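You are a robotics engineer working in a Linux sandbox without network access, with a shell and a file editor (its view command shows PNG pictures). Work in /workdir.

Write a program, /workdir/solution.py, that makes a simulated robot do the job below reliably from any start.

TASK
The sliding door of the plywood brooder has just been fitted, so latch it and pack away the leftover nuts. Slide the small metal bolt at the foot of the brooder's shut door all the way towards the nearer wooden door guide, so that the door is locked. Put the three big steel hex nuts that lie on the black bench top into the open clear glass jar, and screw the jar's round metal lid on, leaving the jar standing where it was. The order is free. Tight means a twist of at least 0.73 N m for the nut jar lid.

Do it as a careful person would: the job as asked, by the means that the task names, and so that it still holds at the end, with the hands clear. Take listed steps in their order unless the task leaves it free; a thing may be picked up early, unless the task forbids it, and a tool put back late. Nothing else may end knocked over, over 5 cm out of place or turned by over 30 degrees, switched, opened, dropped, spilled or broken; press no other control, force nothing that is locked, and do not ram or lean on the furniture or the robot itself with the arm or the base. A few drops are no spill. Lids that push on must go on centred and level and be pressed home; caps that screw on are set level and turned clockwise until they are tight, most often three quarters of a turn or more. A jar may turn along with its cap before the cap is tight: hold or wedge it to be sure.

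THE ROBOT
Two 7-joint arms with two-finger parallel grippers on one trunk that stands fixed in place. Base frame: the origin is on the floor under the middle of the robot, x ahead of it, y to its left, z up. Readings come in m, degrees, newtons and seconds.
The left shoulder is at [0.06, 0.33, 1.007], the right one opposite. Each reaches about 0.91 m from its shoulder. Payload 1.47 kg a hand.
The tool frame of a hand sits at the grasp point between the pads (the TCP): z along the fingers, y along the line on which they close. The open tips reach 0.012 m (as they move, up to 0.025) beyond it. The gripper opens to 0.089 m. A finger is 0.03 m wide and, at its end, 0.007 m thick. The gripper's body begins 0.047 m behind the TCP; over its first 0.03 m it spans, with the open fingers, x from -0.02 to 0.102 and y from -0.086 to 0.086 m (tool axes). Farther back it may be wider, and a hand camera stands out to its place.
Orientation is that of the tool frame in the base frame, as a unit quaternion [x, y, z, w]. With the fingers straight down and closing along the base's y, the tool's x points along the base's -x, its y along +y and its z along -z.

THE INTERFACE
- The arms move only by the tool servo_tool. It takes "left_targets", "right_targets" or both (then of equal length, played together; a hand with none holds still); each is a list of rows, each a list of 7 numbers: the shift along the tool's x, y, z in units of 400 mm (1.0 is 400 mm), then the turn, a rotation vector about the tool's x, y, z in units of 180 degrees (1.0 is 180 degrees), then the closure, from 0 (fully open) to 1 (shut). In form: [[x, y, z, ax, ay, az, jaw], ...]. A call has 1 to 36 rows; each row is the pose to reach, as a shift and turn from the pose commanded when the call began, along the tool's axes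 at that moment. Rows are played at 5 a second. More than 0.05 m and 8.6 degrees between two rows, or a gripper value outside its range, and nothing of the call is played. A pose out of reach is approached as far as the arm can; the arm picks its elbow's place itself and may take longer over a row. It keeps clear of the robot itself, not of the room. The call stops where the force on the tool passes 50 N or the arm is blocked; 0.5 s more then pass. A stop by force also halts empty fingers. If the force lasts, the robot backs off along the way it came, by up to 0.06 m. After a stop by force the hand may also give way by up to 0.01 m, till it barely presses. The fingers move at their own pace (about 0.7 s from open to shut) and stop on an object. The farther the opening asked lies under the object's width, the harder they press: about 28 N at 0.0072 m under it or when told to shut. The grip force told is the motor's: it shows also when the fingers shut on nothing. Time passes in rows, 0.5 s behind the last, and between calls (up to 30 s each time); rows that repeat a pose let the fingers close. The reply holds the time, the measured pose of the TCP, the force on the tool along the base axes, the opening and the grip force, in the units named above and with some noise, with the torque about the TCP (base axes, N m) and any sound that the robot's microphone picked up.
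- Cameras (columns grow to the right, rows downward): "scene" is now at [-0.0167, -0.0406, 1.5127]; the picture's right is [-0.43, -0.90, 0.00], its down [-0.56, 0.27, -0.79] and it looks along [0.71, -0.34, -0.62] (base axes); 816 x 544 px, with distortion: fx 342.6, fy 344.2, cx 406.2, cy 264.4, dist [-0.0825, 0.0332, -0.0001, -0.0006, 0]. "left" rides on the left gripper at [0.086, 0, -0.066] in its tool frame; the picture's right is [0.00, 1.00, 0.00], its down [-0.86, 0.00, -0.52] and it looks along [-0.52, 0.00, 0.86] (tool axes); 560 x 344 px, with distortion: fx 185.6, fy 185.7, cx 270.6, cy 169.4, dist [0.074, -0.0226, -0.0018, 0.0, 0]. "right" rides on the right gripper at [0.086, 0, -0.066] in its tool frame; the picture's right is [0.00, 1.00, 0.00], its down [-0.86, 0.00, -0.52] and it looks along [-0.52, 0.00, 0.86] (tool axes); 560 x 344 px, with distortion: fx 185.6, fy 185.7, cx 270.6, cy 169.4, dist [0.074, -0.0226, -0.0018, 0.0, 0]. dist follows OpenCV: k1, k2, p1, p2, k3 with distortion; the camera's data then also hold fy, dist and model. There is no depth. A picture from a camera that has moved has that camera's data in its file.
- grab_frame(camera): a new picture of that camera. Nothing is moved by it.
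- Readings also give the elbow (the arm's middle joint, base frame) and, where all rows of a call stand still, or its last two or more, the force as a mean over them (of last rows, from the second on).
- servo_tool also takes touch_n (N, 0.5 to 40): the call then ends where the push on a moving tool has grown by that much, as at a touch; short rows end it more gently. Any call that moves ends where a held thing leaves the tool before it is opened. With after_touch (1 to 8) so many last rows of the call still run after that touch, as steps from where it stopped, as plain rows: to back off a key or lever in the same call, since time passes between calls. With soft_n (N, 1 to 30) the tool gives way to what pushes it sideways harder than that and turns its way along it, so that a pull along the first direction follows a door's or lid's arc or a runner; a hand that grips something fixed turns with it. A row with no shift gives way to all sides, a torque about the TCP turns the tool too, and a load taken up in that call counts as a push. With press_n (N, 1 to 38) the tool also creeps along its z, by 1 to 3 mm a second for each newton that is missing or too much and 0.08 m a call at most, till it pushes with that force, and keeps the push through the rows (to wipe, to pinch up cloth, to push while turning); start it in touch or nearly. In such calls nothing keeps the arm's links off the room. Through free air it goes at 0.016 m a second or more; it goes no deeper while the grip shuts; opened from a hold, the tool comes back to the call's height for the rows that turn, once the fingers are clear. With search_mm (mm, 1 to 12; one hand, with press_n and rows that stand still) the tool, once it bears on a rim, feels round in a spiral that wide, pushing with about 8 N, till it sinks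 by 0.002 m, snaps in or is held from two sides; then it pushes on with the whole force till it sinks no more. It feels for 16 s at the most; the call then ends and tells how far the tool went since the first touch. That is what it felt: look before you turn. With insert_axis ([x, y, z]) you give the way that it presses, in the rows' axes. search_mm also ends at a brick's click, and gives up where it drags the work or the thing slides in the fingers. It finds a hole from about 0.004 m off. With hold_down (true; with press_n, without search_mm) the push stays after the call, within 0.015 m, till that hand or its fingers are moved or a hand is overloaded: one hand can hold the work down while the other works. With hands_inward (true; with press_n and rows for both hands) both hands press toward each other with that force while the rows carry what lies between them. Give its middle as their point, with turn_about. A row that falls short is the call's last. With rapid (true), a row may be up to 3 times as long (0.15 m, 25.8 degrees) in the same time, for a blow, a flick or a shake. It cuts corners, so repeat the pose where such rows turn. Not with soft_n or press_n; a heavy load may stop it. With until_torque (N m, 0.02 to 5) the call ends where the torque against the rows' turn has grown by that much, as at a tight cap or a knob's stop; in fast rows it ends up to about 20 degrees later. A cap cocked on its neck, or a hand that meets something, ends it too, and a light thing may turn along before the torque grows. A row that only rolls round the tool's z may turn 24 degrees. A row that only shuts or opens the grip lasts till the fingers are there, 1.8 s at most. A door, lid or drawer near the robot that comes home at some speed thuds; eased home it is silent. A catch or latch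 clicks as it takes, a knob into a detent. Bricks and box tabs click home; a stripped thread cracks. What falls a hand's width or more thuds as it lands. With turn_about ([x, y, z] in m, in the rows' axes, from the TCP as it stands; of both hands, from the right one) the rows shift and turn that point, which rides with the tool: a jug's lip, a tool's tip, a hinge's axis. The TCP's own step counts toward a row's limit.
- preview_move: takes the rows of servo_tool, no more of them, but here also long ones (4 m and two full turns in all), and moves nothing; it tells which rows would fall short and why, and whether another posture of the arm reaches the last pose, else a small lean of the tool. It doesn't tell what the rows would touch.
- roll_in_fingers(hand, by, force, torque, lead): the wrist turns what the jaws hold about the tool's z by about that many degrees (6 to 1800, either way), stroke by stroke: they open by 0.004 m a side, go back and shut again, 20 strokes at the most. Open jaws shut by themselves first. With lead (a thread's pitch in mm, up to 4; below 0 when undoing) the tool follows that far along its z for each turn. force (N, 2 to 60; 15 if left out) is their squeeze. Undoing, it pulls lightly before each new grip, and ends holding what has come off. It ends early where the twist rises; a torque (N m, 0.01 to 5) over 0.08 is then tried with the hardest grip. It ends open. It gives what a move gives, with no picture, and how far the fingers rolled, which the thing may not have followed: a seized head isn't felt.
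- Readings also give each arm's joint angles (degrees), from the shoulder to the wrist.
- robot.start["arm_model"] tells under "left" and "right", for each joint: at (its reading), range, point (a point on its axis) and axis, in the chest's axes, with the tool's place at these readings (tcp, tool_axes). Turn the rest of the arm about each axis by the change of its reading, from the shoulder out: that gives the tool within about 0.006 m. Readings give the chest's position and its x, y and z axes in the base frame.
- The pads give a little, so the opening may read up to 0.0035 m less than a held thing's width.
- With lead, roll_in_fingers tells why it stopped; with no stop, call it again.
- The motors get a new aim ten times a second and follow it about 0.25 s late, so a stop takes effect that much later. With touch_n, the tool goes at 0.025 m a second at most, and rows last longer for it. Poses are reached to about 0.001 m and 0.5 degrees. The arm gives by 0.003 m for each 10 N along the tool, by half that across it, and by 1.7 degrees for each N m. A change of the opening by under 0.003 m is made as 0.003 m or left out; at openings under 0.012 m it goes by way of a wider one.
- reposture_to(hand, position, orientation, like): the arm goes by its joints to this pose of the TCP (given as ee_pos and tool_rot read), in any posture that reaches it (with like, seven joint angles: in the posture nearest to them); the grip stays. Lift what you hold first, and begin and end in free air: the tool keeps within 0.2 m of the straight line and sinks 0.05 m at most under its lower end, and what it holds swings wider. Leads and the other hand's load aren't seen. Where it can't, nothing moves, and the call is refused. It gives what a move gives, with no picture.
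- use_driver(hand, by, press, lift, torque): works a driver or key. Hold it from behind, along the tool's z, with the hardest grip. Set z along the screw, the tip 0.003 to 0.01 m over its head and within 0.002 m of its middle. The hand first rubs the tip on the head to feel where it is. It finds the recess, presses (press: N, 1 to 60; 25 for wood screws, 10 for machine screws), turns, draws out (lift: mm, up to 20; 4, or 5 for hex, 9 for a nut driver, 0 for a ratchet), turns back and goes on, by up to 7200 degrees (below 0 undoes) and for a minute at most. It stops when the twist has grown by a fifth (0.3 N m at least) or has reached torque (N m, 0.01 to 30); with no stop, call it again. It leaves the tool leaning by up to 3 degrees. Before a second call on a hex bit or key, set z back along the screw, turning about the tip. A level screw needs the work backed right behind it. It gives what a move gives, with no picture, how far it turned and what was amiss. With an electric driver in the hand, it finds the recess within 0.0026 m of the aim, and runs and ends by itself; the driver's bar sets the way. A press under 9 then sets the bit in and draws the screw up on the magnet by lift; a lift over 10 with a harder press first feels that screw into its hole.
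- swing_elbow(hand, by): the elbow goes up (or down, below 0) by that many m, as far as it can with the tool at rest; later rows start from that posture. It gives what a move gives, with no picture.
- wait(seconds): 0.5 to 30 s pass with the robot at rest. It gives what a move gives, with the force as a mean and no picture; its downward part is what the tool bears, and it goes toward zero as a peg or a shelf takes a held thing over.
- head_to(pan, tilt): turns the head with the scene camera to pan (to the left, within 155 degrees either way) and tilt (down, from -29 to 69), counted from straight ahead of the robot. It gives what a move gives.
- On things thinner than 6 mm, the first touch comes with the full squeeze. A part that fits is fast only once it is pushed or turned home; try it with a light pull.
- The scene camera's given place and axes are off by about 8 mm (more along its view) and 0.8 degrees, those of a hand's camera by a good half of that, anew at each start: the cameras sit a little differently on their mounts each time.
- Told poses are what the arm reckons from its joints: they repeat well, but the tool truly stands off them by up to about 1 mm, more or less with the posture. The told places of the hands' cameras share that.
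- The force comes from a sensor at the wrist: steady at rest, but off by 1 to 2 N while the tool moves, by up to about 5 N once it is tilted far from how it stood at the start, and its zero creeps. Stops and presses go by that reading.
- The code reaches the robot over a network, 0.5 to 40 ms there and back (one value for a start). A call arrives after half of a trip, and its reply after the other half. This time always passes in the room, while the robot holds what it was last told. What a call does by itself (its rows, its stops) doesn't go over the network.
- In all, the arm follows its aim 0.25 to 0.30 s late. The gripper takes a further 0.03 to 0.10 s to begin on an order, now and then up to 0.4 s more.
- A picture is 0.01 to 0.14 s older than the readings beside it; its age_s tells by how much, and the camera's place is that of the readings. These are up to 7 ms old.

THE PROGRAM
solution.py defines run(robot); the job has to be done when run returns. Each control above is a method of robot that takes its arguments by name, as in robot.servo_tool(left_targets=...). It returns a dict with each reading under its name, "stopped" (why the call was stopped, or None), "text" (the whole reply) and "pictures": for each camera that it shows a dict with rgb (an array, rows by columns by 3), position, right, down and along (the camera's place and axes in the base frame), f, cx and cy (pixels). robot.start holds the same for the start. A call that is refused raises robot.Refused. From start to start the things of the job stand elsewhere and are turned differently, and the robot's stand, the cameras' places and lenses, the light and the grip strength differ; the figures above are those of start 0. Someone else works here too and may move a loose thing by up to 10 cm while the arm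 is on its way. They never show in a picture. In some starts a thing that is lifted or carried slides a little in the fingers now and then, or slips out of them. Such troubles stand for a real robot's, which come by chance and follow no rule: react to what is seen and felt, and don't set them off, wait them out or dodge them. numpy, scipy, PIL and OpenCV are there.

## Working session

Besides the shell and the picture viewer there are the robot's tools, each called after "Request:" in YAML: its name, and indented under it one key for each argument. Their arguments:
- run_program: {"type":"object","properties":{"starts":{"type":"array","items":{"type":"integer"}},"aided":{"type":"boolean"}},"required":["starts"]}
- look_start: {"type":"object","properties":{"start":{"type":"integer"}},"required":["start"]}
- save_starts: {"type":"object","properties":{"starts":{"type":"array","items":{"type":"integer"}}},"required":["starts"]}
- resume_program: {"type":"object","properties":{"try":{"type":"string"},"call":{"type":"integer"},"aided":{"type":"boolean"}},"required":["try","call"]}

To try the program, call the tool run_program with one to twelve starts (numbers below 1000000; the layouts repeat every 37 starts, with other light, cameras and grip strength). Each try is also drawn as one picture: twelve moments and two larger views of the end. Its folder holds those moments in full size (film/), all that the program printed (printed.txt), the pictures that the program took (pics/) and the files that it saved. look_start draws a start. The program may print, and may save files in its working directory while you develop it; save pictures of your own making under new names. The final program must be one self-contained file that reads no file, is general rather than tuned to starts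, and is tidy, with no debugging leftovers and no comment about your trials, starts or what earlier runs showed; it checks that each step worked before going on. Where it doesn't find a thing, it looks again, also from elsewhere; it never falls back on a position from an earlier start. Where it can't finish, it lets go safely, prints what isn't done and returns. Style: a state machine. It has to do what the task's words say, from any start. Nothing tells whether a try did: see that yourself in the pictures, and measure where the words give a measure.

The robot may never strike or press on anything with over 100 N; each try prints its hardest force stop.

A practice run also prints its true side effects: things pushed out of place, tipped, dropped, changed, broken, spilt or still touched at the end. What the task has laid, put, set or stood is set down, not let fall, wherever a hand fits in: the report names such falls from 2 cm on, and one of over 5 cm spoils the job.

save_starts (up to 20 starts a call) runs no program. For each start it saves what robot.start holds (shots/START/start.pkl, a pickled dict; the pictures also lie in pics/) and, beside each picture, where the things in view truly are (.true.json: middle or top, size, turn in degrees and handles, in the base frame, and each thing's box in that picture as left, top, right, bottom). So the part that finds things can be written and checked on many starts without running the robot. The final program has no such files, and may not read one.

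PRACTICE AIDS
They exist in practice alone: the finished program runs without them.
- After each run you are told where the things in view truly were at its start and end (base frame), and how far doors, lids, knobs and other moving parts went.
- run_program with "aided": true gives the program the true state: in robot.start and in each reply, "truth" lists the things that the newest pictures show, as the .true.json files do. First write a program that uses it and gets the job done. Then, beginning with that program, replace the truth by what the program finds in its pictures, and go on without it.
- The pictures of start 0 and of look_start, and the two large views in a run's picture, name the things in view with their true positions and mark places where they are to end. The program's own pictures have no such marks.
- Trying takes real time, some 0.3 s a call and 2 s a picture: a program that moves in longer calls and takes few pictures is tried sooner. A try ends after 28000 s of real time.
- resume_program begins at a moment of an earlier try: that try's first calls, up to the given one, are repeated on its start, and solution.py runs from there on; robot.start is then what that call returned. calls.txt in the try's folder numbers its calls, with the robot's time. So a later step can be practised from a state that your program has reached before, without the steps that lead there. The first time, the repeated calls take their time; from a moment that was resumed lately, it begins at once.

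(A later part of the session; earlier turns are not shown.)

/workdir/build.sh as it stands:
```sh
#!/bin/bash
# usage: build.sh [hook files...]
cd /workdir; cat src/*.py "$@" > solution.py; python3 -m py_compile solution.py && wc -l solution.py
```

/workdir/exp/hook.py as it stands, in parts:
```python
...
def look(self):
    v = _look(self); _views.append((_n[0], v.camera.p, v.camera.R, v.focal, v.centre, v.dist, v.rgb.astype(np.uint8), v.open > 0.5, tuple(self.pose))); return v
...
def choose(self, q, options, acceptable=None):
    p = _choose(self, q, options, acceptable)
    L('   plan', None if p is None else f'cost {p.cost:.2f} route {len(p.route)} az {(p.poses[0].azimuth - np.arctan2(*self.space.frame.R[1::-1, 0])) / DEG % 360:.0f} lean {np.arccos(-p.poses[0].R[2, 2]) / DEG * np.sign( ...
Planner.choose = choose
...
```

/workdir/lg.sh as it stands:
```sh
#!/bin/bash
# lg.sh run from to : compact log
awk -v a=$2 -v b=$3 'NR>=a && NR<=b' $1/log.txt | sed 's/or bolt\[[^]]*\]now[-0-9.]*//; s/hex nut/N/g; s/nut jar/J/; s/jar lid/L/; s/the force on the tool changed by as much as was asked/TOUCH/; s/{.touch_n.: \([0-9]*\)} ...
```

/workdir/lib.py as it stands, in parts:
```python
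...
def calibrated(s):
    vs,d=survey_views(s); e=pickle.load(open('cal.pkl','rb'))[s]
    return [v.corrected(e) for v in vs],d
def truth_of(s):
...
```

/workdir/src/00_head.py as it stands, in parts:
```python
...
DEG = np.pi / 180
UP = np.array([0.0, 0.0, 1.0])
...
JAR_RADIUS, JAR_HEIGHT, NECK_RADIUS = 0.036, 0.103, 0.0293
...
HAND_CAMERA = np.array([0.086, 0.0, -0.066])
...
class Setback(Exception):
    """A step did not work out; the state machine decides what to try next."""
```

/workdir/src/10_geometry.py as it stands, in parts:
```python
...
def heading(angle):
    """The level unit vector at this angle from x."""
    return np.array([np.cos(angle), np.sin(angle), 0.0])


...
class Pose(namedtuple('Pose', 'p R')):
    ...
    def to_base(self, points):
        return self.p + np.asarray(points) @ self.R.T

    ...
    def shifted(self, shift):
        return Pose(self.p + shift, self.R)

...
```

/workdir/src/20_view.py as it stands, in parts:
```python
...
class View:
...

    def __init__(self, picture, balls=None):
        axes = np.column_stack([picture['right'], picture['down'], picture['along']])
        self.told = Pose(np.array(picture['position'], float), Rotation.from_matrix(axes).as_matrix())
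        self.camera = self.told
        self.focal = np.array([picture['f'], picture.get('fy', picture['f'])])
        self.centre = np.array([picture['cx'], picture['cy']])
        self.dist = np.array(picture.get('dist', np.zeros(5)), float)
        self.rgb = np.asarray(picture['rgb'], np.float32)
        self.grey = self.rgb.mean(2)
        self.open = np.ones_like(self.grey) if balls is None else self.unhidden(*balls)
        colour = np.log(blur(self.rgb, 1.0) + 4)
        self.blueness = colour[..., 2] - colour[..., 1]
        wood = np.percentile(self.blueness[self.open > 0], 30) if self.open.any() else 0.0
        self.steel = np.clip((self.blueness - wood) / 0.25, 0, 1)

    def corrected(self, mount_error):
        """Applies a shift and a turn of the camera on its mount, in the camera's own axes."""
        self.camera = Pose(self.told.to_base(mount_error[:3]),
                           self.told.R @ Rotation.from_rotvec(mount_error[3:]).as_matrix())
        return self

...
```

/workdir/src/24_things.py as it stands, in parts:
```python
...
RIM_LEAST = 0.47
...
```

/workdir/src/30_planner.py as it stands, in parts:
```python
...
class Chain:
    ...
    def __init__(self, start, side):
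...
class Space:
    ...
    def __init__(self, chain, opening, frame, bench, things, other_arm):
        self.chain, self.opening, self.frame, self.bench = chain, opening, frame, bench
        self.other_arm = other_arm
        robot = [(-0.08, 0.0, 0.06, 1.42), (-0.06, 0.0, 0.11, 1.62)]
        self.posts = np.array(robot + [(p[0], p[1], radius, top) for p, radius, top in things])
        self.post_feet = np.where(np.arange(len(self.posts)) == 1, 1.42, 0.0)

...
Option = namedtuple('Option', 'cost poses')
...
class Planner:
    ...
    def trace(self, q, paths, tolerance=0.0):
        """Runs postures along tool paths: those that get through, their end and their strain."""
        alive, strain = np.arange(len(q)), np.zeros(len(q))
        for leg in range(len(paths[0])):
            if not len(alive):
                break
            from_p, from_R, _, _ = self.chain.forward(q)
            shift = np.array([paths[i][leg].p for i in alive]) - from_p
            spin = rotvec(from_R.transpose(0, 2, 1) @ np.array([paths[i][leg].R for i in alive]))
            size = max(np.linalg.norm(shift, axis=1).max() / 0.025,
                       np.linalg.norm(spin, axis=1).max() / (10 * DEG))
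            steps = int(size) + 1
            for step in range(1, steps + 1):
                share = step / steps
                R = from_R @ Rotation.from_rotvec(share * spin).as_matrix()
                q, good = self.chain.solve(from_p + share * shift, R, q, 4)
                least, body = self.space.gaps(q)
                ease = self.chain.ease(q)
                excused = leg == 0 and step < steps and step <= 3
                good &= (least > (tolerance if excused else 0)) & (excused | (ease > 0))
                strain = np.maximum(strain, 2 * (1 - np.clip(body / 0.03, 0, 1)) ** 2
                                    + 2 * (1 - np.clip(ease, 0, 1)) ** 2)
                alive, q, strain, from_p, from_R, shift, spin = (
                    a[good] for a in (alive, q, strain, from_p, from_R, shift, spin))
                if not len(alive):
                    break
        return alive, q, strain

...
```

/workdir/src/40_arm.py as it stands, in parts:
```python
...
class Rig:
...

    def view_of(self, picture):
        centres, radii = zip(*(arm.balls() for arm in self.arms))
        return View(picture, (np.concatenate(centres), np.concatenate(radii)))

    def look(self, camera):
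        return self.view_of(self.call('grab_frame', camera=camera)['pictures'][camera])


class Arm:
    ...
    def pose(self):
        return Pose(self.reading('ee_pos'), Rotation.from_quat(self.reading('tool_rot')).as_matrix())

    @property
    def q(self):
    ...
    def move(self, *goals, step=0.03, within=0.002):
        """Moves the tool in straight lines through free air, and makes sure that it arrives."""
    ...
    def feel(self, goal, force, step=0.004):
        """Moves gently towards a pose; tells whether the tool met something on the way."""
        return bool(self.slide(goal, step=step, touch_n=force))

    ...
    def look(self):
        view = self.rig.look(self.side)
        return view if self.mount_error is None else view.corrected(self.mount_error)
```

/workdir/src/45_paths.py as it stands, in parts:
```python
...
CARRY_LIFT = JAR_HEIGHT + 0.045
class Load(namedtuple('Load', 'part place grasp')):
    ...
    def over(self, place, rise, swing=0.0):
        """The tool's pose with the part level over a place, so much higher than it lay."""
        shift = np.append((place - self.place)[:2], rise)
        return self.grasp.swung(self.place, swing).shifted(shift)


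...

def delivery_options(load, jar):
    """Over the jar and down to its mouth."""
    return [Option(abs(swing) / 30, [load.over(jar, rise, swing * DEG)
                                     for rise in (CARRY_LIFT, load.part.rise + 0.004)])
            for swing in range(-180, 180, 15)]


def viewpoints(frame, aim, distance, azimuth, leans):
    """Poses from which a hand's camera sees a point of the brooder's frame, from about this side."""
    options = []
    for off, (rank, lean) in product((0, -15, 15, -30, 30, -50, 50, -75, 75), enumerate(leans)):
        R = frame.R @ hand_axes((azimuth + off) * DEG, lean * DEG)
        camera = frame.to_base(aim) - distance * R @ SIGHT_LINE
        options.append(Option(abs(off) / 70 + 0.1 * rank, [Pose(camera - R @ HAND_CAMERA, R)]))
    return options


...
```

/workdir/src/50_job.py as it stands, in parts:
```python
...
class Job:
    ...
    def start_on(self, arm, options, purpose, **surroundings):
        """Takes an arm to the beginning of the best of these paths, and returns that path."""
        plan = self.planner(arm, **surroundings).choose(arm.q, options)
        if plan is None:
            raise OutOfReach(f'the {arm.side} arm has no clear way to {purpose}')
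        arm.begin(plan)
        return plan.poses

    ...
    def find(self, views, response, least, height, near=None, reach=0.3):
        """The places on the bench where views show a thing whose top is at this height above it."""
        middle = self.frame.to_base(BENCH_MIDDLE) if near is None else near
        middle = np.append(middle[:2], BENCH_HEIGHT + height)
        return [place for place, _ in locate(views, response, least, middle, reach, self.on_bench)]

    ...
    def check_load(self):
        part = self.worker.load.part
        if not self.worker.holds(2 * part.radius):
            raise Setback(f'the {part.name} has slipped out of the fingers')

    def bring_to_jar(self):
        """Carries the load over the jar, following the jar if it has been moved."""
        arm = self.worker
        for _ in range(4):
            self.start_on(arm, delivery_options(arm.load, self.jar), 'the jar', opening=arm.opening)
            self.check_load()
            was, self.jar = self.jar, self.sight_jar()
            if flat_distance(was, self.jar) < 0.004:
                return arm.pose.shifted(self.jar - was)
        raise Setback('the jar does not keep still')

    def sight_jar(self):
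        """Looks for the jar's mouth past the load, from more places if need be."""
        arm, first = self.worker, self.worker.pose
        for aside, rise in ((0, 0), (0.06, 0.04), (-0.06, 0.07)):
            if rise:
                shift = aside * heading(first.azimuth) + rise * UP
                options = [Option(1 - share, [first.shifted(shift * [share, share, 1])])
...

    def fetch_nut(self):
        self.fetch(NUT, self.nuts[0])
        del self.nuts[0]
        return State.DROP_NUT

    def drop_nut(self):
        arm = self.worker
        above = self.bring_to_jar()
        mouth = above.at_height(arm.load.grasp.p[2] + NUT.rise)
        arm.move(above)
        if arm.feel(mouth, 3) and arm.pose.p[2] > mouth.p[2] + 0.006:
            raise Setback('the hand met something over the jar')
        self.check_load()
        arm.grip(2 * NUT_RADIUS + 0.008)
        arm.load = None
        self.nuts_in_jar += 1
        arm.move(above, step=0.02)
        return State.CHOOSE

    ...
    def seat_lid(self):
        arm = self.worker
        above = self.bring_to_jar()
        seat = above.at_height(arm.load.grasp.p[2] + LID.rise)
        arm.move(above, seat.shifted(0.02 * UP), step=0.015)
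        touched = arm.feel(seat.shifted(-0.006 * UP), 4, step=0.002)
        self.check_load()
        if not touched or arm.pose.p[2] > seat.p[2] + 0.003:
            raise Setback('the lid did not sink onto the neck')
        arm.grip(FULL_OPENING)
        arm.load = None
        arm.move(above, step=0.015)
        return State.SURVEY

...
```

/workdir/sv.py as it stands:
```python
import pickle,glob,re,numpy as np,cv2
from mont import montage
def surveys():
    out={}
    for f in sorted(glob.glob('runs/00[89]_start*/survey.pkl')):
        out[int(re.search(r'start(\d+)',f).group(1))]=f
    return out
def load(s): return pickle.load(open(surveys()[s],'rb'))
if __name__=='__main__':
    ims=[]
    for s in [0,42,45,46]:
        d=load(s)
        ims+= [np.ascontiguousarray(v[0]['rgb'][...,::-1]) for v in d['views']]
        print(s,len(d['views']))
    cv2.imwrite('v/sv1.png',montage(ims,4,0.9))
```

View /workdir/v/t14.png

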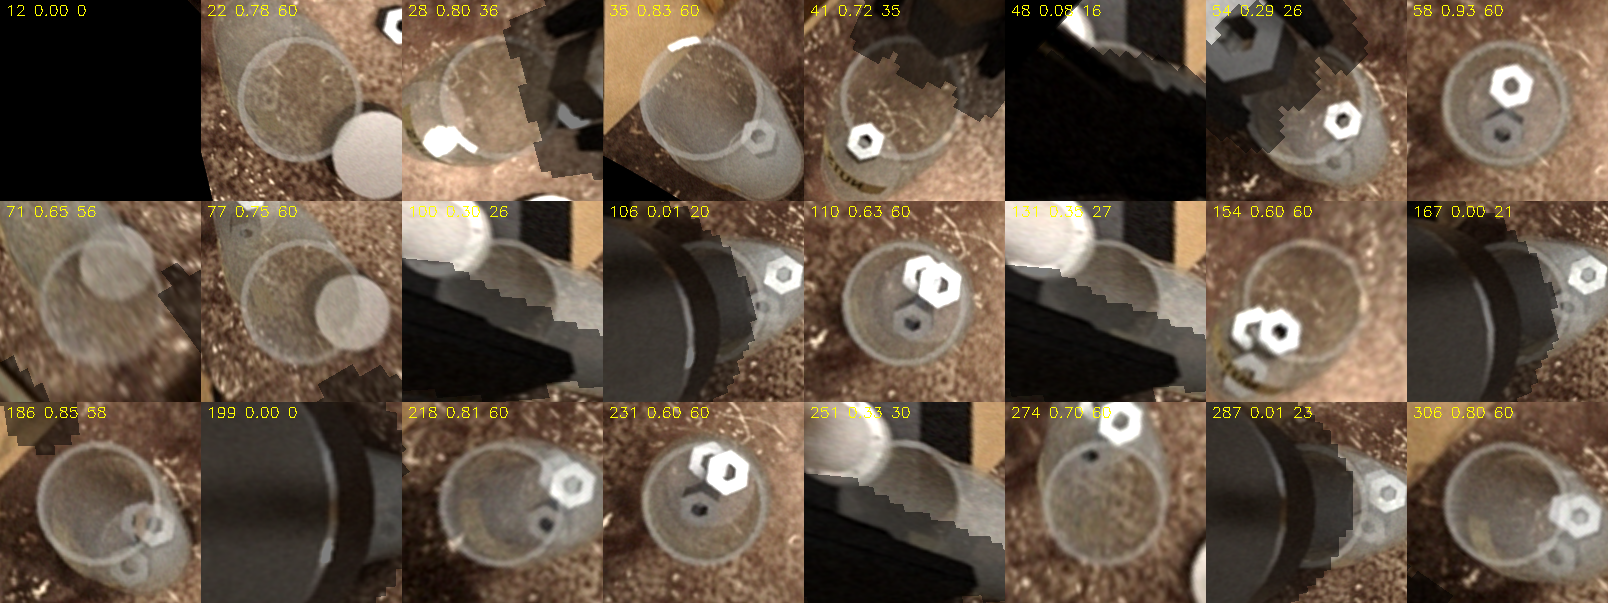

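```bash
cd /workdir && cat > ed.py <<'EOF'
def sub(f,a,b,n=1):
    p='/workdir/'+f; s=open(p).read(); assert a in s,(f,a[:60]); open(p,'w').write(s.replace(a,b) if n==0 else s.replace(a,b,n))
def between(f,a,b,new):
    p='/workdir/'+f; s=open(p).read(); i=s.index(a); j=s.index(b,i) if b else len(s); open(p,'w').write(s[:i]+new+s[j:])
EOF
python3 - <<'EOF'
from ed import *
sub('src/20_view.py',"def __init__(self, picture, balls=None):","def __init__(self, picture, balls=None, mount_error=None):")
sub('src/20_view.py',"        self.camera = self.told\n","        self.camera = self.told\n        if mount_error is not None:\n            self.correct(mount_error)\n")
sub('src/20_view.py',"def corrected(self","def correct(self")
sub('src/20_view.py',".as_matrix())\n        return self\n",".as_matrix())\n")
sub('src/22_calibrate.py',".corrected(",".correct(",0)
sub('lib.py',"return [v.corrected(e) for v in vs],d","[v.correct(e) for v in vs]\n    return vs,d")
sub('src/40_arm.py',"def view_of(self, picture):","def view_of(self, picture, mount_error=None):")
sub('src/40_arm.py',"np.concatenate(radii)))","np.concatenate(radii)), mount_error)")
sub('src/40_arm.py',"def look(self, camera):","def look(self, camera, mount_error=None):")
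sub('src/40_arm.py',"['pictures'][camera])","['pictures'][camera], mount_error)")
between('src/40_arm.py',"        view = self.rig.look(self.side)",None,"        return self.rig.look(self.side, self.mount_error)\n")
sub('src/30_planner.py',"            steps = int(size) + 1\n","            steps = int(size) + 1\n")
sub('src/30_planner.py',"                excused = leg == 0","                good &= np.linalg.norm(spin, axis=1) < 172 * DEG\n                excused = leg == 0")
between('src/45_paths.py',"def delivery_options","def viewpoints",'''def delivery_options(load, jar, misses):
    """To where the camera sees the jar's mouth past the load, then over it and down to it."""
    options = []
    for swing, back in product(range(-180, 180, 15), (0.07, 0.035) if misses else (0,)):
        above, down = (load.over(jar, rise, swing * DEG) for rise in (CARRY_LIFT, load.part.rise + 0.004))
        camera, line = above.to_base(HAND_CAMERA) + (0.02 + 0.03 * misses) * UP, above.R @ [-0.2, 0, 1]
        seen = camera + line * (jar[2] - camera[2]) / line[2] + back * heading(above.azimuth)
        sight = above.shifted(jar - seen + (0.02 + 0.03 * misses) * UP)
        options.append(Option(abs(abs(swing) - 45 * max(0, misses - 1)) / 30 - 10 * back,
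                              [sight, above, down]))
    return options


''')
between('src/50_job.py',"    def bring_to_jar","    def fetch_nut",'''    def bring_to_jar(self):
        """Carries the load over the jar, following the jar if it has been moved."""
        arm, misses = self.worker, 0
        for _ in range(6):
            _, above, _ = self.start_on(arm, delivery_options(arm.load, self.jar, misses), 'the jar',
                                        opening=arm.opening)
            self.check_load()
            jars = self.find([arm.look()], rim_response, RIM_LEAST, JAR_HEIGHT, self.jar, 0.15)
            misses = 0 if jars else misses + 1
            if jars:
                shift, self.jar = jars[0] - self.jar, jars[0]
                if np.linalg.norm(shift) < 0.005:
                    arm.move(above.shifted(shift), step=0.02)
                    return above.shifted(shift)
        raise Setback('the jar is not to be seen near its place')

''')
sub('src/50_job.py',"        arm.move(above)\n        if arm.feel(mouth","        if arm.feel(mouth")
sub('src/50_job.py',"arm.move(above, seat.shifted(0.02 * UP), step=0.015)","arm.move(seat.shifted(0.013 * UP), step=0.015, within=0.0007)")
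sub('exp/hook.py',"np.arccos(-p.poses[0].R[2, 2])","np.arccos(min(1, -p.poses[0].R[2, 2]))")
EOF
./build.sh exp/hook.py
```

```text
1456 solution.py
```

Request:
run_program:
  starts: [0]
  aided: true

```text
start 0: the program ran to its end; ended at 272 s after 133 calls; force stops 0; side effects: none; picture: runs/011_start0/film.png
truly, at the start (base frame, m): brooder door bolt middle [0.656, -0.257, 0.916], slid to 0.022 (shut 0.0, open 0.022); m-sixteen hex nut middle [0.61, -0.101, 0.886], turned -135.0 degrees; nut jar middle [0.49, -0.094, 0.931], turned -135.0 degrees; m-sixteen hex nut middle [0.667, -0.044, 0.886], turned -135.0 degrees; m-sixteen hex nut middle [0.525, -0.2, 0.886], turned -135.0 degrees; nut jar lid middle [0.589, 0.005, 0.886], turned -135.0 degrees; vice jaw middle [0.521, 0.197, 0.821], slid to 0.096 (shut 0.0, open 0.1); brooder door middle [0.718, -0.222, 1.038], slid to -0.0 (shut 0.0, open 0.25)
truly, at the end (base frame, m): brooder door bolt middle [0.64, -0.272, 0.916], slid to -0.0 (shut 0.0, open 0.022); m-sixteen hex nut middle [0.505, -0.098, 0.9], turned -114.0 degrees; nut jar middle [0.488, -0.091, 0.931], turned -136.0 degrees; m-sixteen hex nut middle [0.48, -0.1, 0.903], turned -106.0 degrees; m-sixteen hex nut middle [0.476, -0.101, 0.89], turned -133.0 degrees; nut jar lid middle [0.488, -0.091, 0.981], turned -33.0 degrees; brooder door middle [0.718, -0.222, 1.038], slid to -0.0 (shut 0.0, open 0.25); vice jaw middle [0.521, 0.197, 0.821], slid to 0.096 (shut 0.0, open 0.1)
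truly, parts that move: brooder door bolt slides from 0 (shut) to 22 (open) mm: 22 at the start, -0 to 22 on the way, -0 at the end; vice jaw slides from 0 (shut) to 100 (open) mm: 96 at the start, 96 to 96 on the way, 96 at the end; brooder door slides from 0 (shut) to 250 (open) mm: -0 at the start, -0 to -0 on the way, -0 at the end; vice handle turns from 0 (shut) to 4500 (open) degrees: 4320 at the start, 4320 to 4320 on the way, 4320 at the end
Done: door latched, nuts in the jar, lid tightened to 0.93 N m.
```

```bash
cd /workdir && n=$(grep -n '== fetch_lid' runs/011_start0/log.txt | cut -d: -f1); ./lg.sh runs/011_start0 $n 400 | sed 's/N\[[^]]*\]\(t[0-9]*\)\? //g'
```

```text
== fetch_lid #64 t132 worker right
  #65 t136 r n4  [.0473 .2224 1.1212] F [-.3 .0 .5] Tz .00 o.0884 g0  
   plan cost .23 route 0 az 300 lean 0
  #66 t138 r n5  [.1365 .2318 1.0480] F [-.2 -.1 .3] Tz -.01 o.0884 g0  
  #67 pic right  J[-.003 .232 .931] L[.137 .230 .886]
   see rim 1 .3
   see lid 1 .012 [.1372 .2318 .8930].87
  #68 t140 r n3  [.1367 .2328 1.0002] F [-.1 .1 .4] Tz .00 o.0884 g0  
  #69 t146 r n26 tn5 [.1374 .2319 .9001] F [-.2 .2 .1] Tz .00 o.0884 g0  
  #70 t147 r n4  [.1374 .2319 .9004] F [-.1 .1 .8] Tz .00 o.0731 g28  
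  #71 t150 r n9  [.1370 .2319 1.0483] F [-.1 -.1 .0] Tz .00 o.0731 g28  
== seat_lid #71 t150 worker right
   plan cost .23 route 0 az 300 lean 0
  #72 t152 r n7  [-.0293 .2817 1.0678] F [-.1 .1 .0] Tz .00 o.0731 g28  
  #73 pic right  J[-.003 .232 .931] L[-.029 .281 1.054]
   see rim 1 .15 [-.0026 .2332 .9830].86
  #74 t153 r n4  [-.0026 .2323 1.0485] F [-.2 .2 .2] Tz -.01 o.0731 g28  
  #75 t154 r n4  [-.0026 .2338 1.0107] F [.0 .1 .3] Tz .00 o.0731 g28  
  #76 t157 r n11 tn4 [-.0021 .2342 .9977] F [.4 .2 .2] Tz .01 o.0731 g28 stopped in row 9 (right hand): the force on the tool changed by as muc 
  #77 t158 r n4  [-.0016 .2331 .9975] F [-.4 .2 .1] Tz .00 o.0887 g0  
  #78 t160 r n5  [-.0027 .2334 1.0486] F [-.1 -.1 .3] Tz -.01 o.0887 g0  
== survey #78 t160 worker right
   plan cost .85 route 0 az 110 lean 5
  #79 t165 r n24  [.0318 .2754 1.1603] F [-.2 .1 .2] Tz .00 o.0887 g0  
  #80 pic right  J[-.002 .234 .931] L[-.002 .234 .984]
   plan cost .21 route 0 az 20 lean -15
  #81 t168 r n14  [.0328 .1902 1.0922] F [-.0 -.1 -.2] Tz .01 o.0887 g0  
  #82 pic right  J[-.002 .234 .931] L[-.002 .234 .984]
   plan cost .26 route 0 az 300 lean -15
  #83 t172 r n12  [.0467 .2224 1.1213] F [.2 -.2 .6] Tz -.01 o.0887 g0  
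  #84 pic right  J[-.002 .234 .931] L[-.002 .234 .984]
   see lid 3 .3
   see lid 3 .3 [-.0018 .2346 .9900].86
   see nut 3 .3
   stock nuts [] lid None jar [-.0018 .2346 .9900] True
== choose #84 t172 worker right
== hold_jar #84 t172 worker right
   plan cost .29 route 0 az 0 lean -10
  #85 t176 r n10  [-.0127 .2339 1.2033] F [-.1 -.3 -.4] Tz -.01 o.0887 g0  
  #86 pic right  J[-.002 .234 .931] L[-.002 .234 .984]
  #87 t177 l n4  [.0358 .7495 1.1991] F [-.2 -.1 .2] Tz .00 o.0887 g0  
   plan cost 1.73 route 0 az 225 lean -86
  #88 t182 l n17  [.0745 .3097 1.0394] F [.1 .1 .6] Tz .06 o.0887 g0  
  #89 pic right  J[-.002 .234 .931] L[-.002 .234 .984]
   see lid 1 .012 [-.0015 .2354 .9900].84
  #90 t184 l n7  [.0586 .2960 .9379] F [-.0 -.1 1.1] Tz .05 o.0887 g0  
  #91 pic right  J[-.002 .234 .931] L[-.002 .234 .984]
   see lid 1 .012 [-.0015 .2352 .9900].85
  #92 t189 l n22 tn4 [.0003 .2369 .9329] F [.4 .3 1.1] Tz .05 o.0887 g0  
  #93 t190 l n4  [.0001 .2371 .9331] F [.3 .3 1.0] Tz .06 o.0748 g0  
  #94 t192 l n4  [.0003 .2370 .9332] F [.7 .3 1.3] Tz .08 o.0708 g28  
  #95 pic right  J[-.003 .234 .931] L[-.003 .234 .984]
   see lid 1 .012 [-.0021 .2355 .9900].84
== screw_lid #95 t192 worker right
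   plan cost 1.79 route 0 az 90 lean -15
  #96 t196 r n14  [-.0022 .2374 1.0596] F [-.2 .1 -.1] Tz .00 o.0887 g0  
  #97 t200 r n17 tn5 [-.0017 .2379 .9990] F [-.1 .1 -.1] Tz .00 o.0887 g0  
  #98 t201 r n4  [-.0021 .2378 1.0005] F [-2.2 -1.1 2.0] Tz -.01 o.0731 g28  
  #99 t206 r n23 {'until_torque': .45} [.0004 .2348 .9995] F [-.4 -2.3 3.5] Tz .08 o.0731 g28  
  #100 t208 r n4  [.0002 .2348 .9995] F [.1 -.0 -.1] Tz .00 o.0887 g0  
  #101 t212 r n14  [-.0020 .2385 .9965] F [-.1 .2 -.5] Tz .00 o.0887 g0  
  #102 t212 r n2  [-.0023 .2378 .9988] F [.1 .1 .0] Tz .00 o.0887 g0  
  #103 t214 r n4  [-.0027 .2377 .9991] F [-1.7 .0 .9] Tz .01 o.0731 g28  
  #104 t219 r n23 {'until_torque': .45} [.0003 .2349 .9982] F [-.8 -1.9 3.8] Tz .07 o.0731 g28  
  #105 t221 r n4  [.0003 .2348 .9982] F [.1 -.4 -.2] Tz .02 o.0887 g0  
  #106 t224 r n13  [-.0021 .2386 .9956] F [.0 .1 -.2] Tz .01 o.0887 g0  
  #107 t225 r n2  [-.0018 .2377 .9978] F [.2 .1 -.1] Tz .01 o.0887 g0  
  #108 t227 r n4  [-.0021 .2377 .9979] F [-1.9 .1 .6] Tz .00 o.0731 g27  
  #109 t232 r n23 {'until_torque': .45} [.0001 .2363 .9969] F [1.1 -.2 .3] Tz -.50 o.0731 g28 stopped in row 20 (right hand): the torque grew by the amount asked; t 
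  #110 t233 r n3  [-.0001 .2363 .9969] F [.1 -.6 .2] Tz .01 o.0731 g28  
  #111 t234 r n3  [-.0001 .2365 .9969] F [.2 -1.2 .0] Tz .45 o.0731 g28  
  #112 t235 r n3  [-.0000 .2365 .9969] F [.1 -1.4 -.3] Tz .61 o.0731 g28  
  #113 t236 r n3  [.0003 .2363 .9968] F [1.1 .6 -.1] Tz .59 o.0731 g28  
  #114 t237 r n3  [-.0001 .2362 .9969] F [2.4 -.3 -.2] Tz .69 o.0731 g28  
  #115 t238 r n3  [.0003 .2362 .9970] F [3.3 .3 -.2] Tz .71 o.0728 g28  
  #116 t239 r n3  [.0004 .2360 .9968] F [3.1 1.0 .0] Tz .67 o.0728 g28  
  #117 t240 r n3  [.0004 .2360 .9968] F [1.6 -1.0 -.1] Tz .86 o.0728 g28  
  #118 t242 r n3  [.0002 .2357 .9968] F [2.5 .8 .2] Tz .94 o.0728 g28  
  #119 t243 r n4  [-.0000 .2358 .9971] F [.4 -.4 -.3] Tz .01 o.0887 g0  
  #120 t245 r n6  [-.0009 .2355 1.0454] F [.4 -.4 .0] Tz .01 o.0887 g0  
  #121 t246 r n4  [-.0009 .2356 1.0451] F [.4 -.4 .1] Tz .01 o.0887 g0  
  #122 t248 l n4  [.0002 .2377 .9331] F [.1 -.0 .9] Tz .05 o.0887 g0  
  #123 t251 l n15  [.0610 .2969 1.0461] F [-.1 .1 .8] Tz .09 o.0887 g0  
  #124 t253 l n4  [.0612 .2971 1.0456] F [.1 .2 .8] Tz .08 o.0887 g0  
   plan cost .85 route 0 az 224 lean 0
  #125 t257 l n18  [.1757 .7503 1.1990] F [.1 .2 .2] Tz .00 o.0887 g0  
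== survey #125 t257 worker right
   plan cost .52 route 0 az 125 lean 5
  #126 t261 r n17  [.0150 .2666 1.1605] F [-.1 -.1 .2] Tz .00 o.0887 g0  
  #127 pic right  J[-.003 .234 .931] L[-.003 .234 .981]
   plan cost .25 route 0 az 20 lean -15
  #128 t265 r n16  [.0319 .1894 1.0911] F [.4 -.2 -.3] Tz .02 o.0887 g0  
  #129 pic right  J[-.003 .234 .931] L[-.003 .234 .981]
   plan cost .26 route 0 az 300 lean -15
  #130 t268 r n12  [.0468 .2224 1.1216] F [-.1 -.1 .3] Tz .00 o.0887 g0  
  #131 pic right  J[-.003 .234 .931] L[-.003 .234 .981]
   see lid 3 .3
   see lid 3 .3 [-.0020 .2353 .9900].82
   see nut 3 .3
   stock nuts [] lid None jar [-.0020 .2353 .9900] True
== choose #131 t268 worker right
== finish #131 t268 worker right
  #132 t271 l n4  [.1755 .7500 1.1989] F [.4 .1 -.1] Tz .00 o.0887 g0  
  #133 t272 r n4  [.0468 .2222 1.1216] F [-.1 -.1 .5] Tz .00 o.0887 g0  
```

View /workdir/runs/011_start0/film.png

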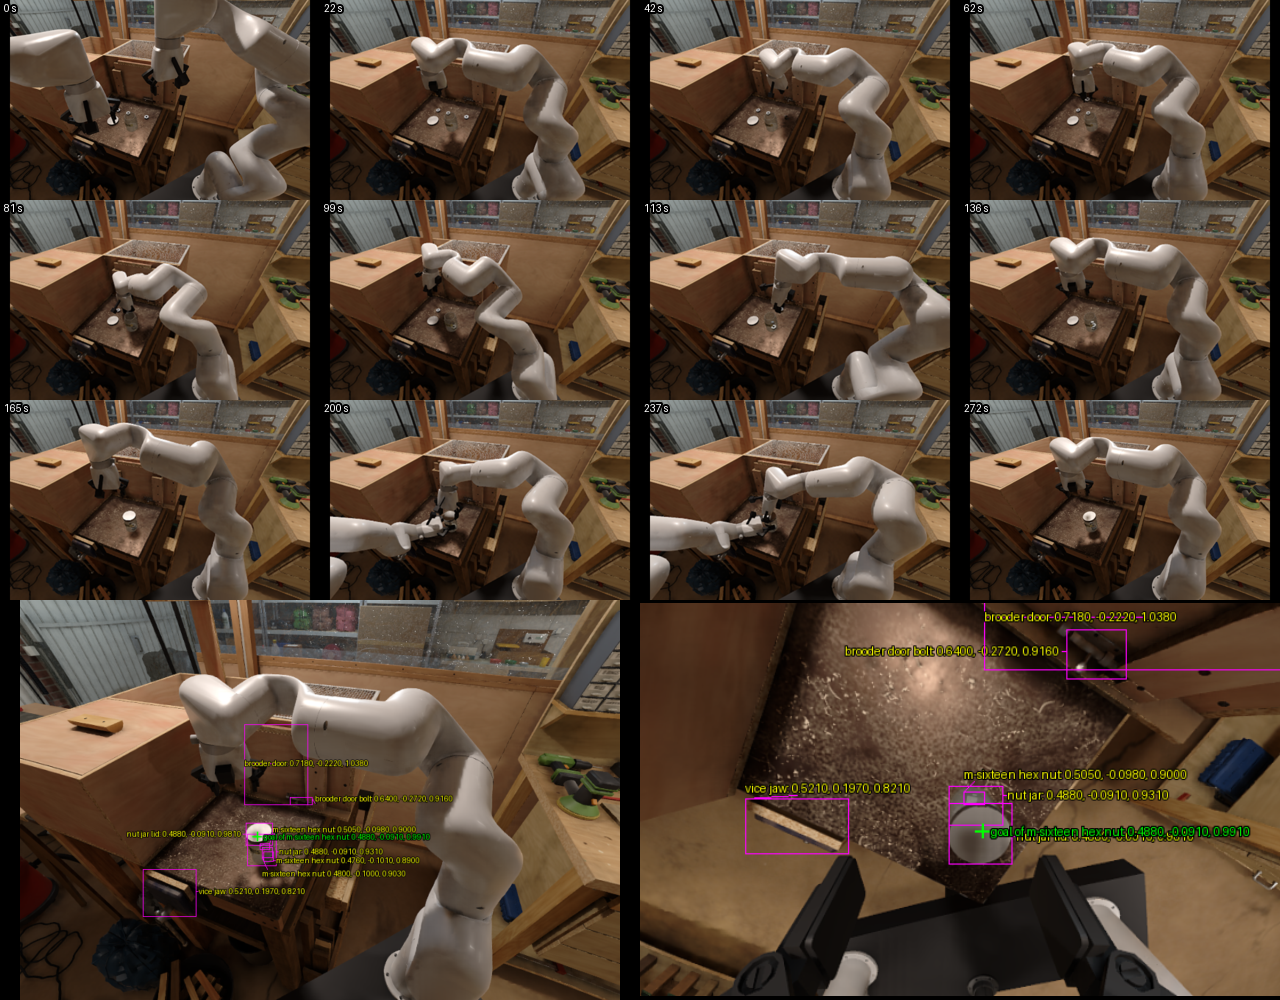

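Request:
run_program:
  starts: [4,5,9,14,19,34]
  aided: true

```text
start 4: the program ran to its end; ended at 295 s after 144 calls; force stops 0; side effects: none; picture: runs/012_start4/film.png
truly, at the start (base frame, m): brooder door bolt middle [0.345, -0.622, 0.916], slid to 0.022 (shut 0.0, open 0.022); m-sixteen hex nut middle [0.423, -0.48, 0.886], turned 180.0 degrees; nut jar middle [0.343, -0.39, 0.931], turned 180.0 degrees; m-sixteen hex nut middle [0.503, -0.48, 0.886], turned 180.0 degrees; m-sixteen hex nut middle [0.293, -0.49, 0.886], turned 180.0 degrees; brooder door middle [0.414, -0.642, 1.038], slid to -0.0 (shut 0.0, open 0.25); nut jar lid middle [0.483, -0.39, 0.886], turned 180.0 degrees
truly, at the end (base frame, m): brooder door bolt middle [0.323, -0.622, 0.916], slid to 0.0 (shut 0.0, open 0.022); m-sixteen hex nut middle [0.33, -0.385, 0.903], turned 173.0 degrees; nut jar middle [0.345, -0.39, 0.931], turned 174.0 degrees; m-sixteen hex nut middle [0.362, -0.386, 0.9], turned 109.0 degrees; m-sixteen hex nut middle [0.338, -0.386, 0.89], turned 175.0 degrees; nut jar lid middle [0.345, -0.39, 0.981], turned -82.0 degrees; brooder door middle [0.414, -0.642, 1.038], slid to -0.0 (shut 0.0, open 0.25); vice jaw middle [0.608, -0.28, 0.821], slid to 0.096 (shut 0.0, open 0.1)
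truly, parts that move: brooder door bolt slides from 0 (shut) to 22 (open) mm: 22 at the start, -0 to 22 on the way, 0 at the end; brooder door slides from 0 (shut) to 250 (open) mm: -0 at the start, -0 to -0 on the way, -0 at the end; vice jaw slides from 0 (shut) to 100 (open) mm: 96 at the start, 96 to 96 on the way, 96 at the end; vice handle turns from 0 (shut) to 4500 (open) degrees: 4320 at the start, 4320 to 4320 on the way, 4320 at the end
Done: door latched, nuts in the jar, lid tightened to 0.83 N m.

start 5: the program ran to its end; ended at 5 s after 3 calls; force stops 0; side effects: none; picture: runs/012_start5/film.png
truly, at the start (base frame, m): brooder door bolt middle [0.392, -0.572, 0.916], slid to 0.022 (shut 0.0, open 0.022); m-sixteen hex nut middle [0.47, -0.43, 0.886], turned -180.0 degrees; nut jar middle [0.39, -0.34, 0.931], turned 180.0 degrees; m-sixteen hex nut middle [0.55, -0.43, 0.886], turned -180.0 degrees; m-sixteen hex nut middle [0.34, -0.44, 0.886], turned -180.0 degrees; brooder door middle [0.461, -0.592, 1.038], slid to -0.0 (shut 0.0, open 0.25); nut jar lid middle [0.53, -0.34, 0.886], turned -180.0 degrees; wire mesh cover middle [0.447, -0.805, 1.201], turned 180.0 degrees
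truly, at the end (base frame, m): brooder door bolt middle [0.392, -0.572, 0.916], slid to 0.022 (shut 0.0, open 0.022); m-sixteen hex nut middle [0.47, -0.43, 0.886], turned -180.0 degrees; nut jar middle [0.39, -0.34, 0.931], turned 180.0 degrees; m-sixteen hex nut middle [0.55, -0.43, 0.886], turned -180.0 degrees; m-sixteen hex nut middle [0.34, -0.44, 0.886], turned -180.0 degrees; brooder door middle [0.461, -0.592, 1.038], slid to -0.0 (shut 0.0, open 0.25); nut jar lid middle [0.53, -0.34, 0.886], turned -180.0 degrees; wire mesh cover middle [0.447, -0.805, 1.201], turned 180.0 degrees
truly, parts that move: brooder door bolt slides from 0 (shut) to 22 (open) mm: 22 at the start, 22 to 22 on the way, 22 at the end; brooder door slides from 0 (shut) to 250 (open) mm: -0 at the start, -0 to -0 on the way, -0 at the end
SEARCH: the left hand fell short by 0.047 m
Not done: the door is not latched; only 0 nuts are known to be in the jar; the lid is not on the jar; the lid is not tight.

start 9: the program ran to its end; ended at 436 s after 237 calls; force stops 0; side effects: none; picture: runs/012_start9/film.png
truly, at the start (base frame, m): brooder door bolt middle [0.766, -0.225, 0.916], slid to 0.022 (shut 0.0, open 0.022); m-sixteen hex nut middle [0.721, -0.07, 0.886], turned -135.0 degrees; nut jar middle [0.6, -0.063, 0.931], turned -135.0 degrees; m-sixteen hex nut middle [0.777, -0.013, 0.886], turned -135.0 degrees; m-sixteen hex nut middle [0.636, -0.169, 0.886], turned -135.0 degrees
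truly, at the end (base frame, m): brooder door bolt middle [0.76, -0.231, 0.916], slid to 0.0138 (shut 0.0, open 0.022); m-sixteen hex nut middle [0.721, -0.07, 0.886], turned -135.0 degrees; nut jar middle [0.6, -0.063, 0.931], turned -135.0 degrees; m-sixteen hex nut middle [0.777, -0.013, 0.886], turned -135.0 degrees; m-sixteen hex nut middle [0.636, -0.169, 0.886], turned -135.0 degrees; brooder door middle [0.829, -0.191, 1.038], slid to -0.0 (shut 0.0, open 0.25); nut jar lid middle [0.699, 0.036, 0.886], turned -135.0 degrees; wire mesh cover middle [0.97, -0.351, 1.201], turned -135.0 degrees; plywood brooder middle [0.994, -0.016, 1.198], turned -135.0 degrees
truly, parts that move: brooder door bolt slides from 0 (shut) to 22 (open) mm: 22 at the start, 13.8 to 22 on the way, 13.8 at the end; brooder door slides from 0 (shut) to 250 (open) mm: -0 at the start, -0 to -0 on the way, -0 at the end; vice jaw slides from 0 (shut) to 100 (open) mm: 96 at the start, 96 to 96 on the way, 96 at the end; vice handle turns from 0 (shut) to 4500 (open) degrees: 4320 at the start, 4320 to 4320 on the way, 4320 at the end
LATCH: the bolt has gone only 1 mm
RECOVER: the right hand fell short by 0.010 m
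LATCH: the bolt has gone only 3 mm
RECOVER: the right hand fell short by 0.009 m
LATCH: the bolt has gone only 2 mm
RECOVER: the right hand fell short by 0.009 m
LATCH: the bolt has gone only 4 mm
RECOVER: the right hand fell short by 0.005 m
LATCH: the bolt has gone only 4 mm
RECOVER: the right hand fell short by 0.009 m
LATCH: the bolt has gone only 6 mm
RECOVER: the right hand fell short by 0.006 m
LATCH: the bolt has gone only 7 mm
RECOVER: the right hand fell short by 0.006 m
LATCH: the bolt has gone only 8 mm
RECOVER: the right hand fell short by 0.006 m
LATCH: the bolt has gone only 9 mm
Not done: the door is not latched; only 0 nuts are known to be in the jar; the lid is not on the jar; the lid is not tight.

start 14: the program ran to its end; ended at 413 s after 201 calls; force stops 0; side effects: none; picture: runs/012_start14/film.png
truly, at the start (base frame, m): brooder door bolt middle [0.622, 0.34, 0.916], slid to 0.022 (shut 0.0, open 0.022); m-sixteen hex nut middle [0.48, 0.418, 0.886], turned -90.0 degrees; nut jar middle [0.39, 0.338, 0.931], turned -90.0 degrees; m-sixteen hex nut middle [0.48, 0.498, 0.886], turned -90.0 degrees; m-sixteen hex nut middle [0.49, 0.288, 0.886], turned -90.0 degrees; nut jar lid middle [0.39, 0.478, 0.886], turned -90.0 degrees; brooder door middle [0.642, 0.409, 1.038], slid to -0.0 (shut 0.0, open 0.25)
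truly, at the end (base frame, m): brooder door bolt middle [0.622, 0.333, 0.916], slid to 0.0145 (shut 0.0, open 0.022); m-sixteen hex nut middle [0.48, 0.418, 0.886], turned -90.0 degrees; nut jar middle [0.39, 0.338, 0.931], turned -90.0 degrees; m-sixteen hex nut middle [0.48, 0.498, 0.886], turned -90.0 degrees; m-sixteen hex nut middle [0.49, 0.288, 0.886], turned -90.0 degrees; brooder door middle [0.642, 0.409, 1.038], slid to -0.0 (shut 0.0, open 0.25); nut jar lid middle [0.39, 0.478, 0.886], turned -90.0 degrees; wire mesh cover middle [0.855, 0.395, 1.201], turned -90.0 degrees; plywood brooder middle [0.636, 0.649, 1.198], turned -90.0 degrees
truly, parts that move: brooder door bolt slides from 0 (shut) to 22 (open) mm: 22 at the start, 14.5 to 22 on the way, 14.5 at the end; brooder door slides from 0 (shut) to 250 (open) mm: -0 at the start, -0 to -0 on the way, -0 at the end; vice jaw slides from 0 (shut) to 100 (open) mm: 96 at the start, 96 to 96 on the way, 96 at the end; vice handle turns from 0 (shut) to 4500 (open) degrees: 4320 at the start, 4320 to 4320 on the way, 4320 at the end
LATCH: the bolt has gone only 1 mm
LATCH: the bolt has gone only 1 mm
LATCH: the bolt has gone only 2 mm
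LATCH: the bolt has gone only 3 mm
LATCH: the bolt has gone only 4 mm
LATCH: the bolt has gone only 5 mm
LATCH: the bolt has gone only 6 mm
LATCH: the bolt has gone only 6 mm
LATCH: the bolt has gone only 8 mm
Not done: the door is not latched; only 0 nuts are known to be in the jar; the lid is not on the jar; the lid is not tight.

start 19: the program ran to its end; ended at 468 s after 204 calls; force stops 0; side effects: none; picture: runs/012_start19/film.png
truly, at the start (base frame, m): brooder door bolt middle [0.794, -0.324, 0.916], slid to 0.022 (shut 0.0, open 0.022); m-sixteen hex nut middle [0.749, -0.169, 0.886], turned -135.0 degrees; nut jar middle [0.629, -0.162, 0.931], turned -135.0 degrees; m-sixteen hex nut middle [0.805, -0.112, 0.886], turned -135.0 degrees; m-sixteen hex nut middle [0.65, -0.254, 0.886], turned -135.0 degrees; nut jar lid middle [0.728, -0.063, 0.886], turned -135.0 degrees
truly, at the end (base frame, m): brooder door bolt middle [0.779, -0.34, 0.916], slid to -0.0 (shut 0.0, open 0.022); m-sixteen hex nut middle [0.749, -0.169, 0.886], turned -135.0 degrees; nut jar middle [0.629, -0.162, 0.931], turned -135.0 degrees; m-sixteen hex nut middle [0.805, -0.112, 0.886], turned -135.0 degrees; m-sixteen hex nut middle [0.65, -0.254, 0.886], turned -135.0 degrees; brooder door middle [0.857, -0.29, 1.038], slid to -0.0 (shut 0.0, open 0.25); nut jar lid middle [0.728, -0.063, 0.886], turned -135.0 degrees; wire mesh cover middle [0.998, -0.45, 1.201], turned -135.0 degrees; plywood brooder middle [1.022, -0.115, 1.198], turned -135.0 degrees
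truly, parts that move: brooder door bolt slides from 0 (shut) to 22 (open) mm: 22 at the start, -0 to 22 on the way, -0 at the end; brooder door slides from 0 (shut) to 250 (open) mm: -0 at the start, -0 to -0 on the way, -0 at the end; vice jaw slides from 0 (shut) to 100 (open) mm: 96 at the start, 96 to 96 on the way, 96 at the end
LATCH: the right arm has no clear way to a viewpoint
CALIBRATE: the left arm has no clear way to a viewpoint
LATCH: the right arm has no clear way to a viewpoint
CALIBRATE: the left arm has no clear way to a viewpoint
SURVEY: the right arm did not reach the posture asked
LATCH: the right arm has no clear way to a viewpoint
CALIBRATE: the left arm has no clear way to a viewpoint
LATCH: the right arm has no clear way to a viewpoint
CALIBRATE: the left arm has no clear way to a viewpoint
LATCH: the right arm has no clear way to a viewpoint
CALIBRATE: the left arm has no clear way to a viewpoint
LATCH: the right arm has no clear way to a viewpoint
CALIBRATE: the left arm has no clear way to a viewpoint
LATCH: the right arm has no clear way to a viewpoint
CALIBRATE: the left arm has no clear way to a viewpoint
LATCH: the right arm has no clear way to a viewpoint
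CALIBRATE: the left arm has no clear way to a viewpoint
LATCH: the right arm has no clear way to a viewpoint
Not done: the door is not latched; only 0 nuts are known to be in the jar; the lid is not on the jar; the lid is not tight.

start 34: the program ran to its end; ended at 352 s after 172 calls; force stops 0; side effects: none; picture: runs/012_start34/film.png
truly, at the start (base frame, m): brooder door bolt middle [0.332, -0.74, 0.916], slid to 0.022 (shut 0.0, open 0.022); m-sixteen hex nut middle [0.41, -0.598, 0.886], turned 180.0 degrees; nut jar middle [0.33, -0.508, 0.931], turned 180.0 degrees; m-sixteen hex nut middle [0.49, -0.598, 0.886], turned 180.0 degrees; m-sixteen hex nut middle [0.28, -0.608, 0.886], turned 180.0 degrees; nut jar lid middle [0.47, -0.508, 0.886], turned 180.0 degrees
truly, at the end (base frame, m): brooder door bolt middle [0.31, -0.74, 0.916], slid to -0.0 (shut 0.0, open 0.022); m-sixteen hex nut middle [0.338, -0.498, 0.897], turned -155.0 degrees; nut jar middle [0.328, -0.509, 0.931], turned 179.0 degrees; m-sixteen hex nut middle [0.336, -0.528, 0.9], turned -159.0 degrees; m-sixteen hex nut middle [0.312, -0.511, 0.89], turned 175.0 degrees; nut jar lid middle [0.328, -0.509, 0.981], turned -78.0 degrees; brooder door middle [0.401, -0.76, 1.038], slid to -0.0 (shut 0.0, open 0.25); vice jaw middle [0.558, -0.33, 0.821], slid to 0.096 (shut 0.0, open 0.1)
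truly, parts that move: brooder door bolt slides from 0 (shut) to 22 (open) mm: 22 at the start, -0 to 22 on the way, -0 at the end; brooder door slides from 0 (shut) to 250 (open) mm: -0 at the start, -0 to -0 on the way, -0 at the end; vice jaw slides from 0 (shut) to 100 (open) mm: 96 at the start, 96 to 96 on the way, 96 at the end; vice handle turns from 0 (shut) to 4500 (open) degrees: 4320 at the start, 4320 to 4320 on the way, 4320 at the end
LATCH: the bolt has gone only 17 mm
FETCH_NUT: the right hand was stopped in row 9 (right hand): the held thing left the tool; the commanded pose is now the measured one
Done: door latched, nuts in the jar, lid tightened to 0.96 N m.
```

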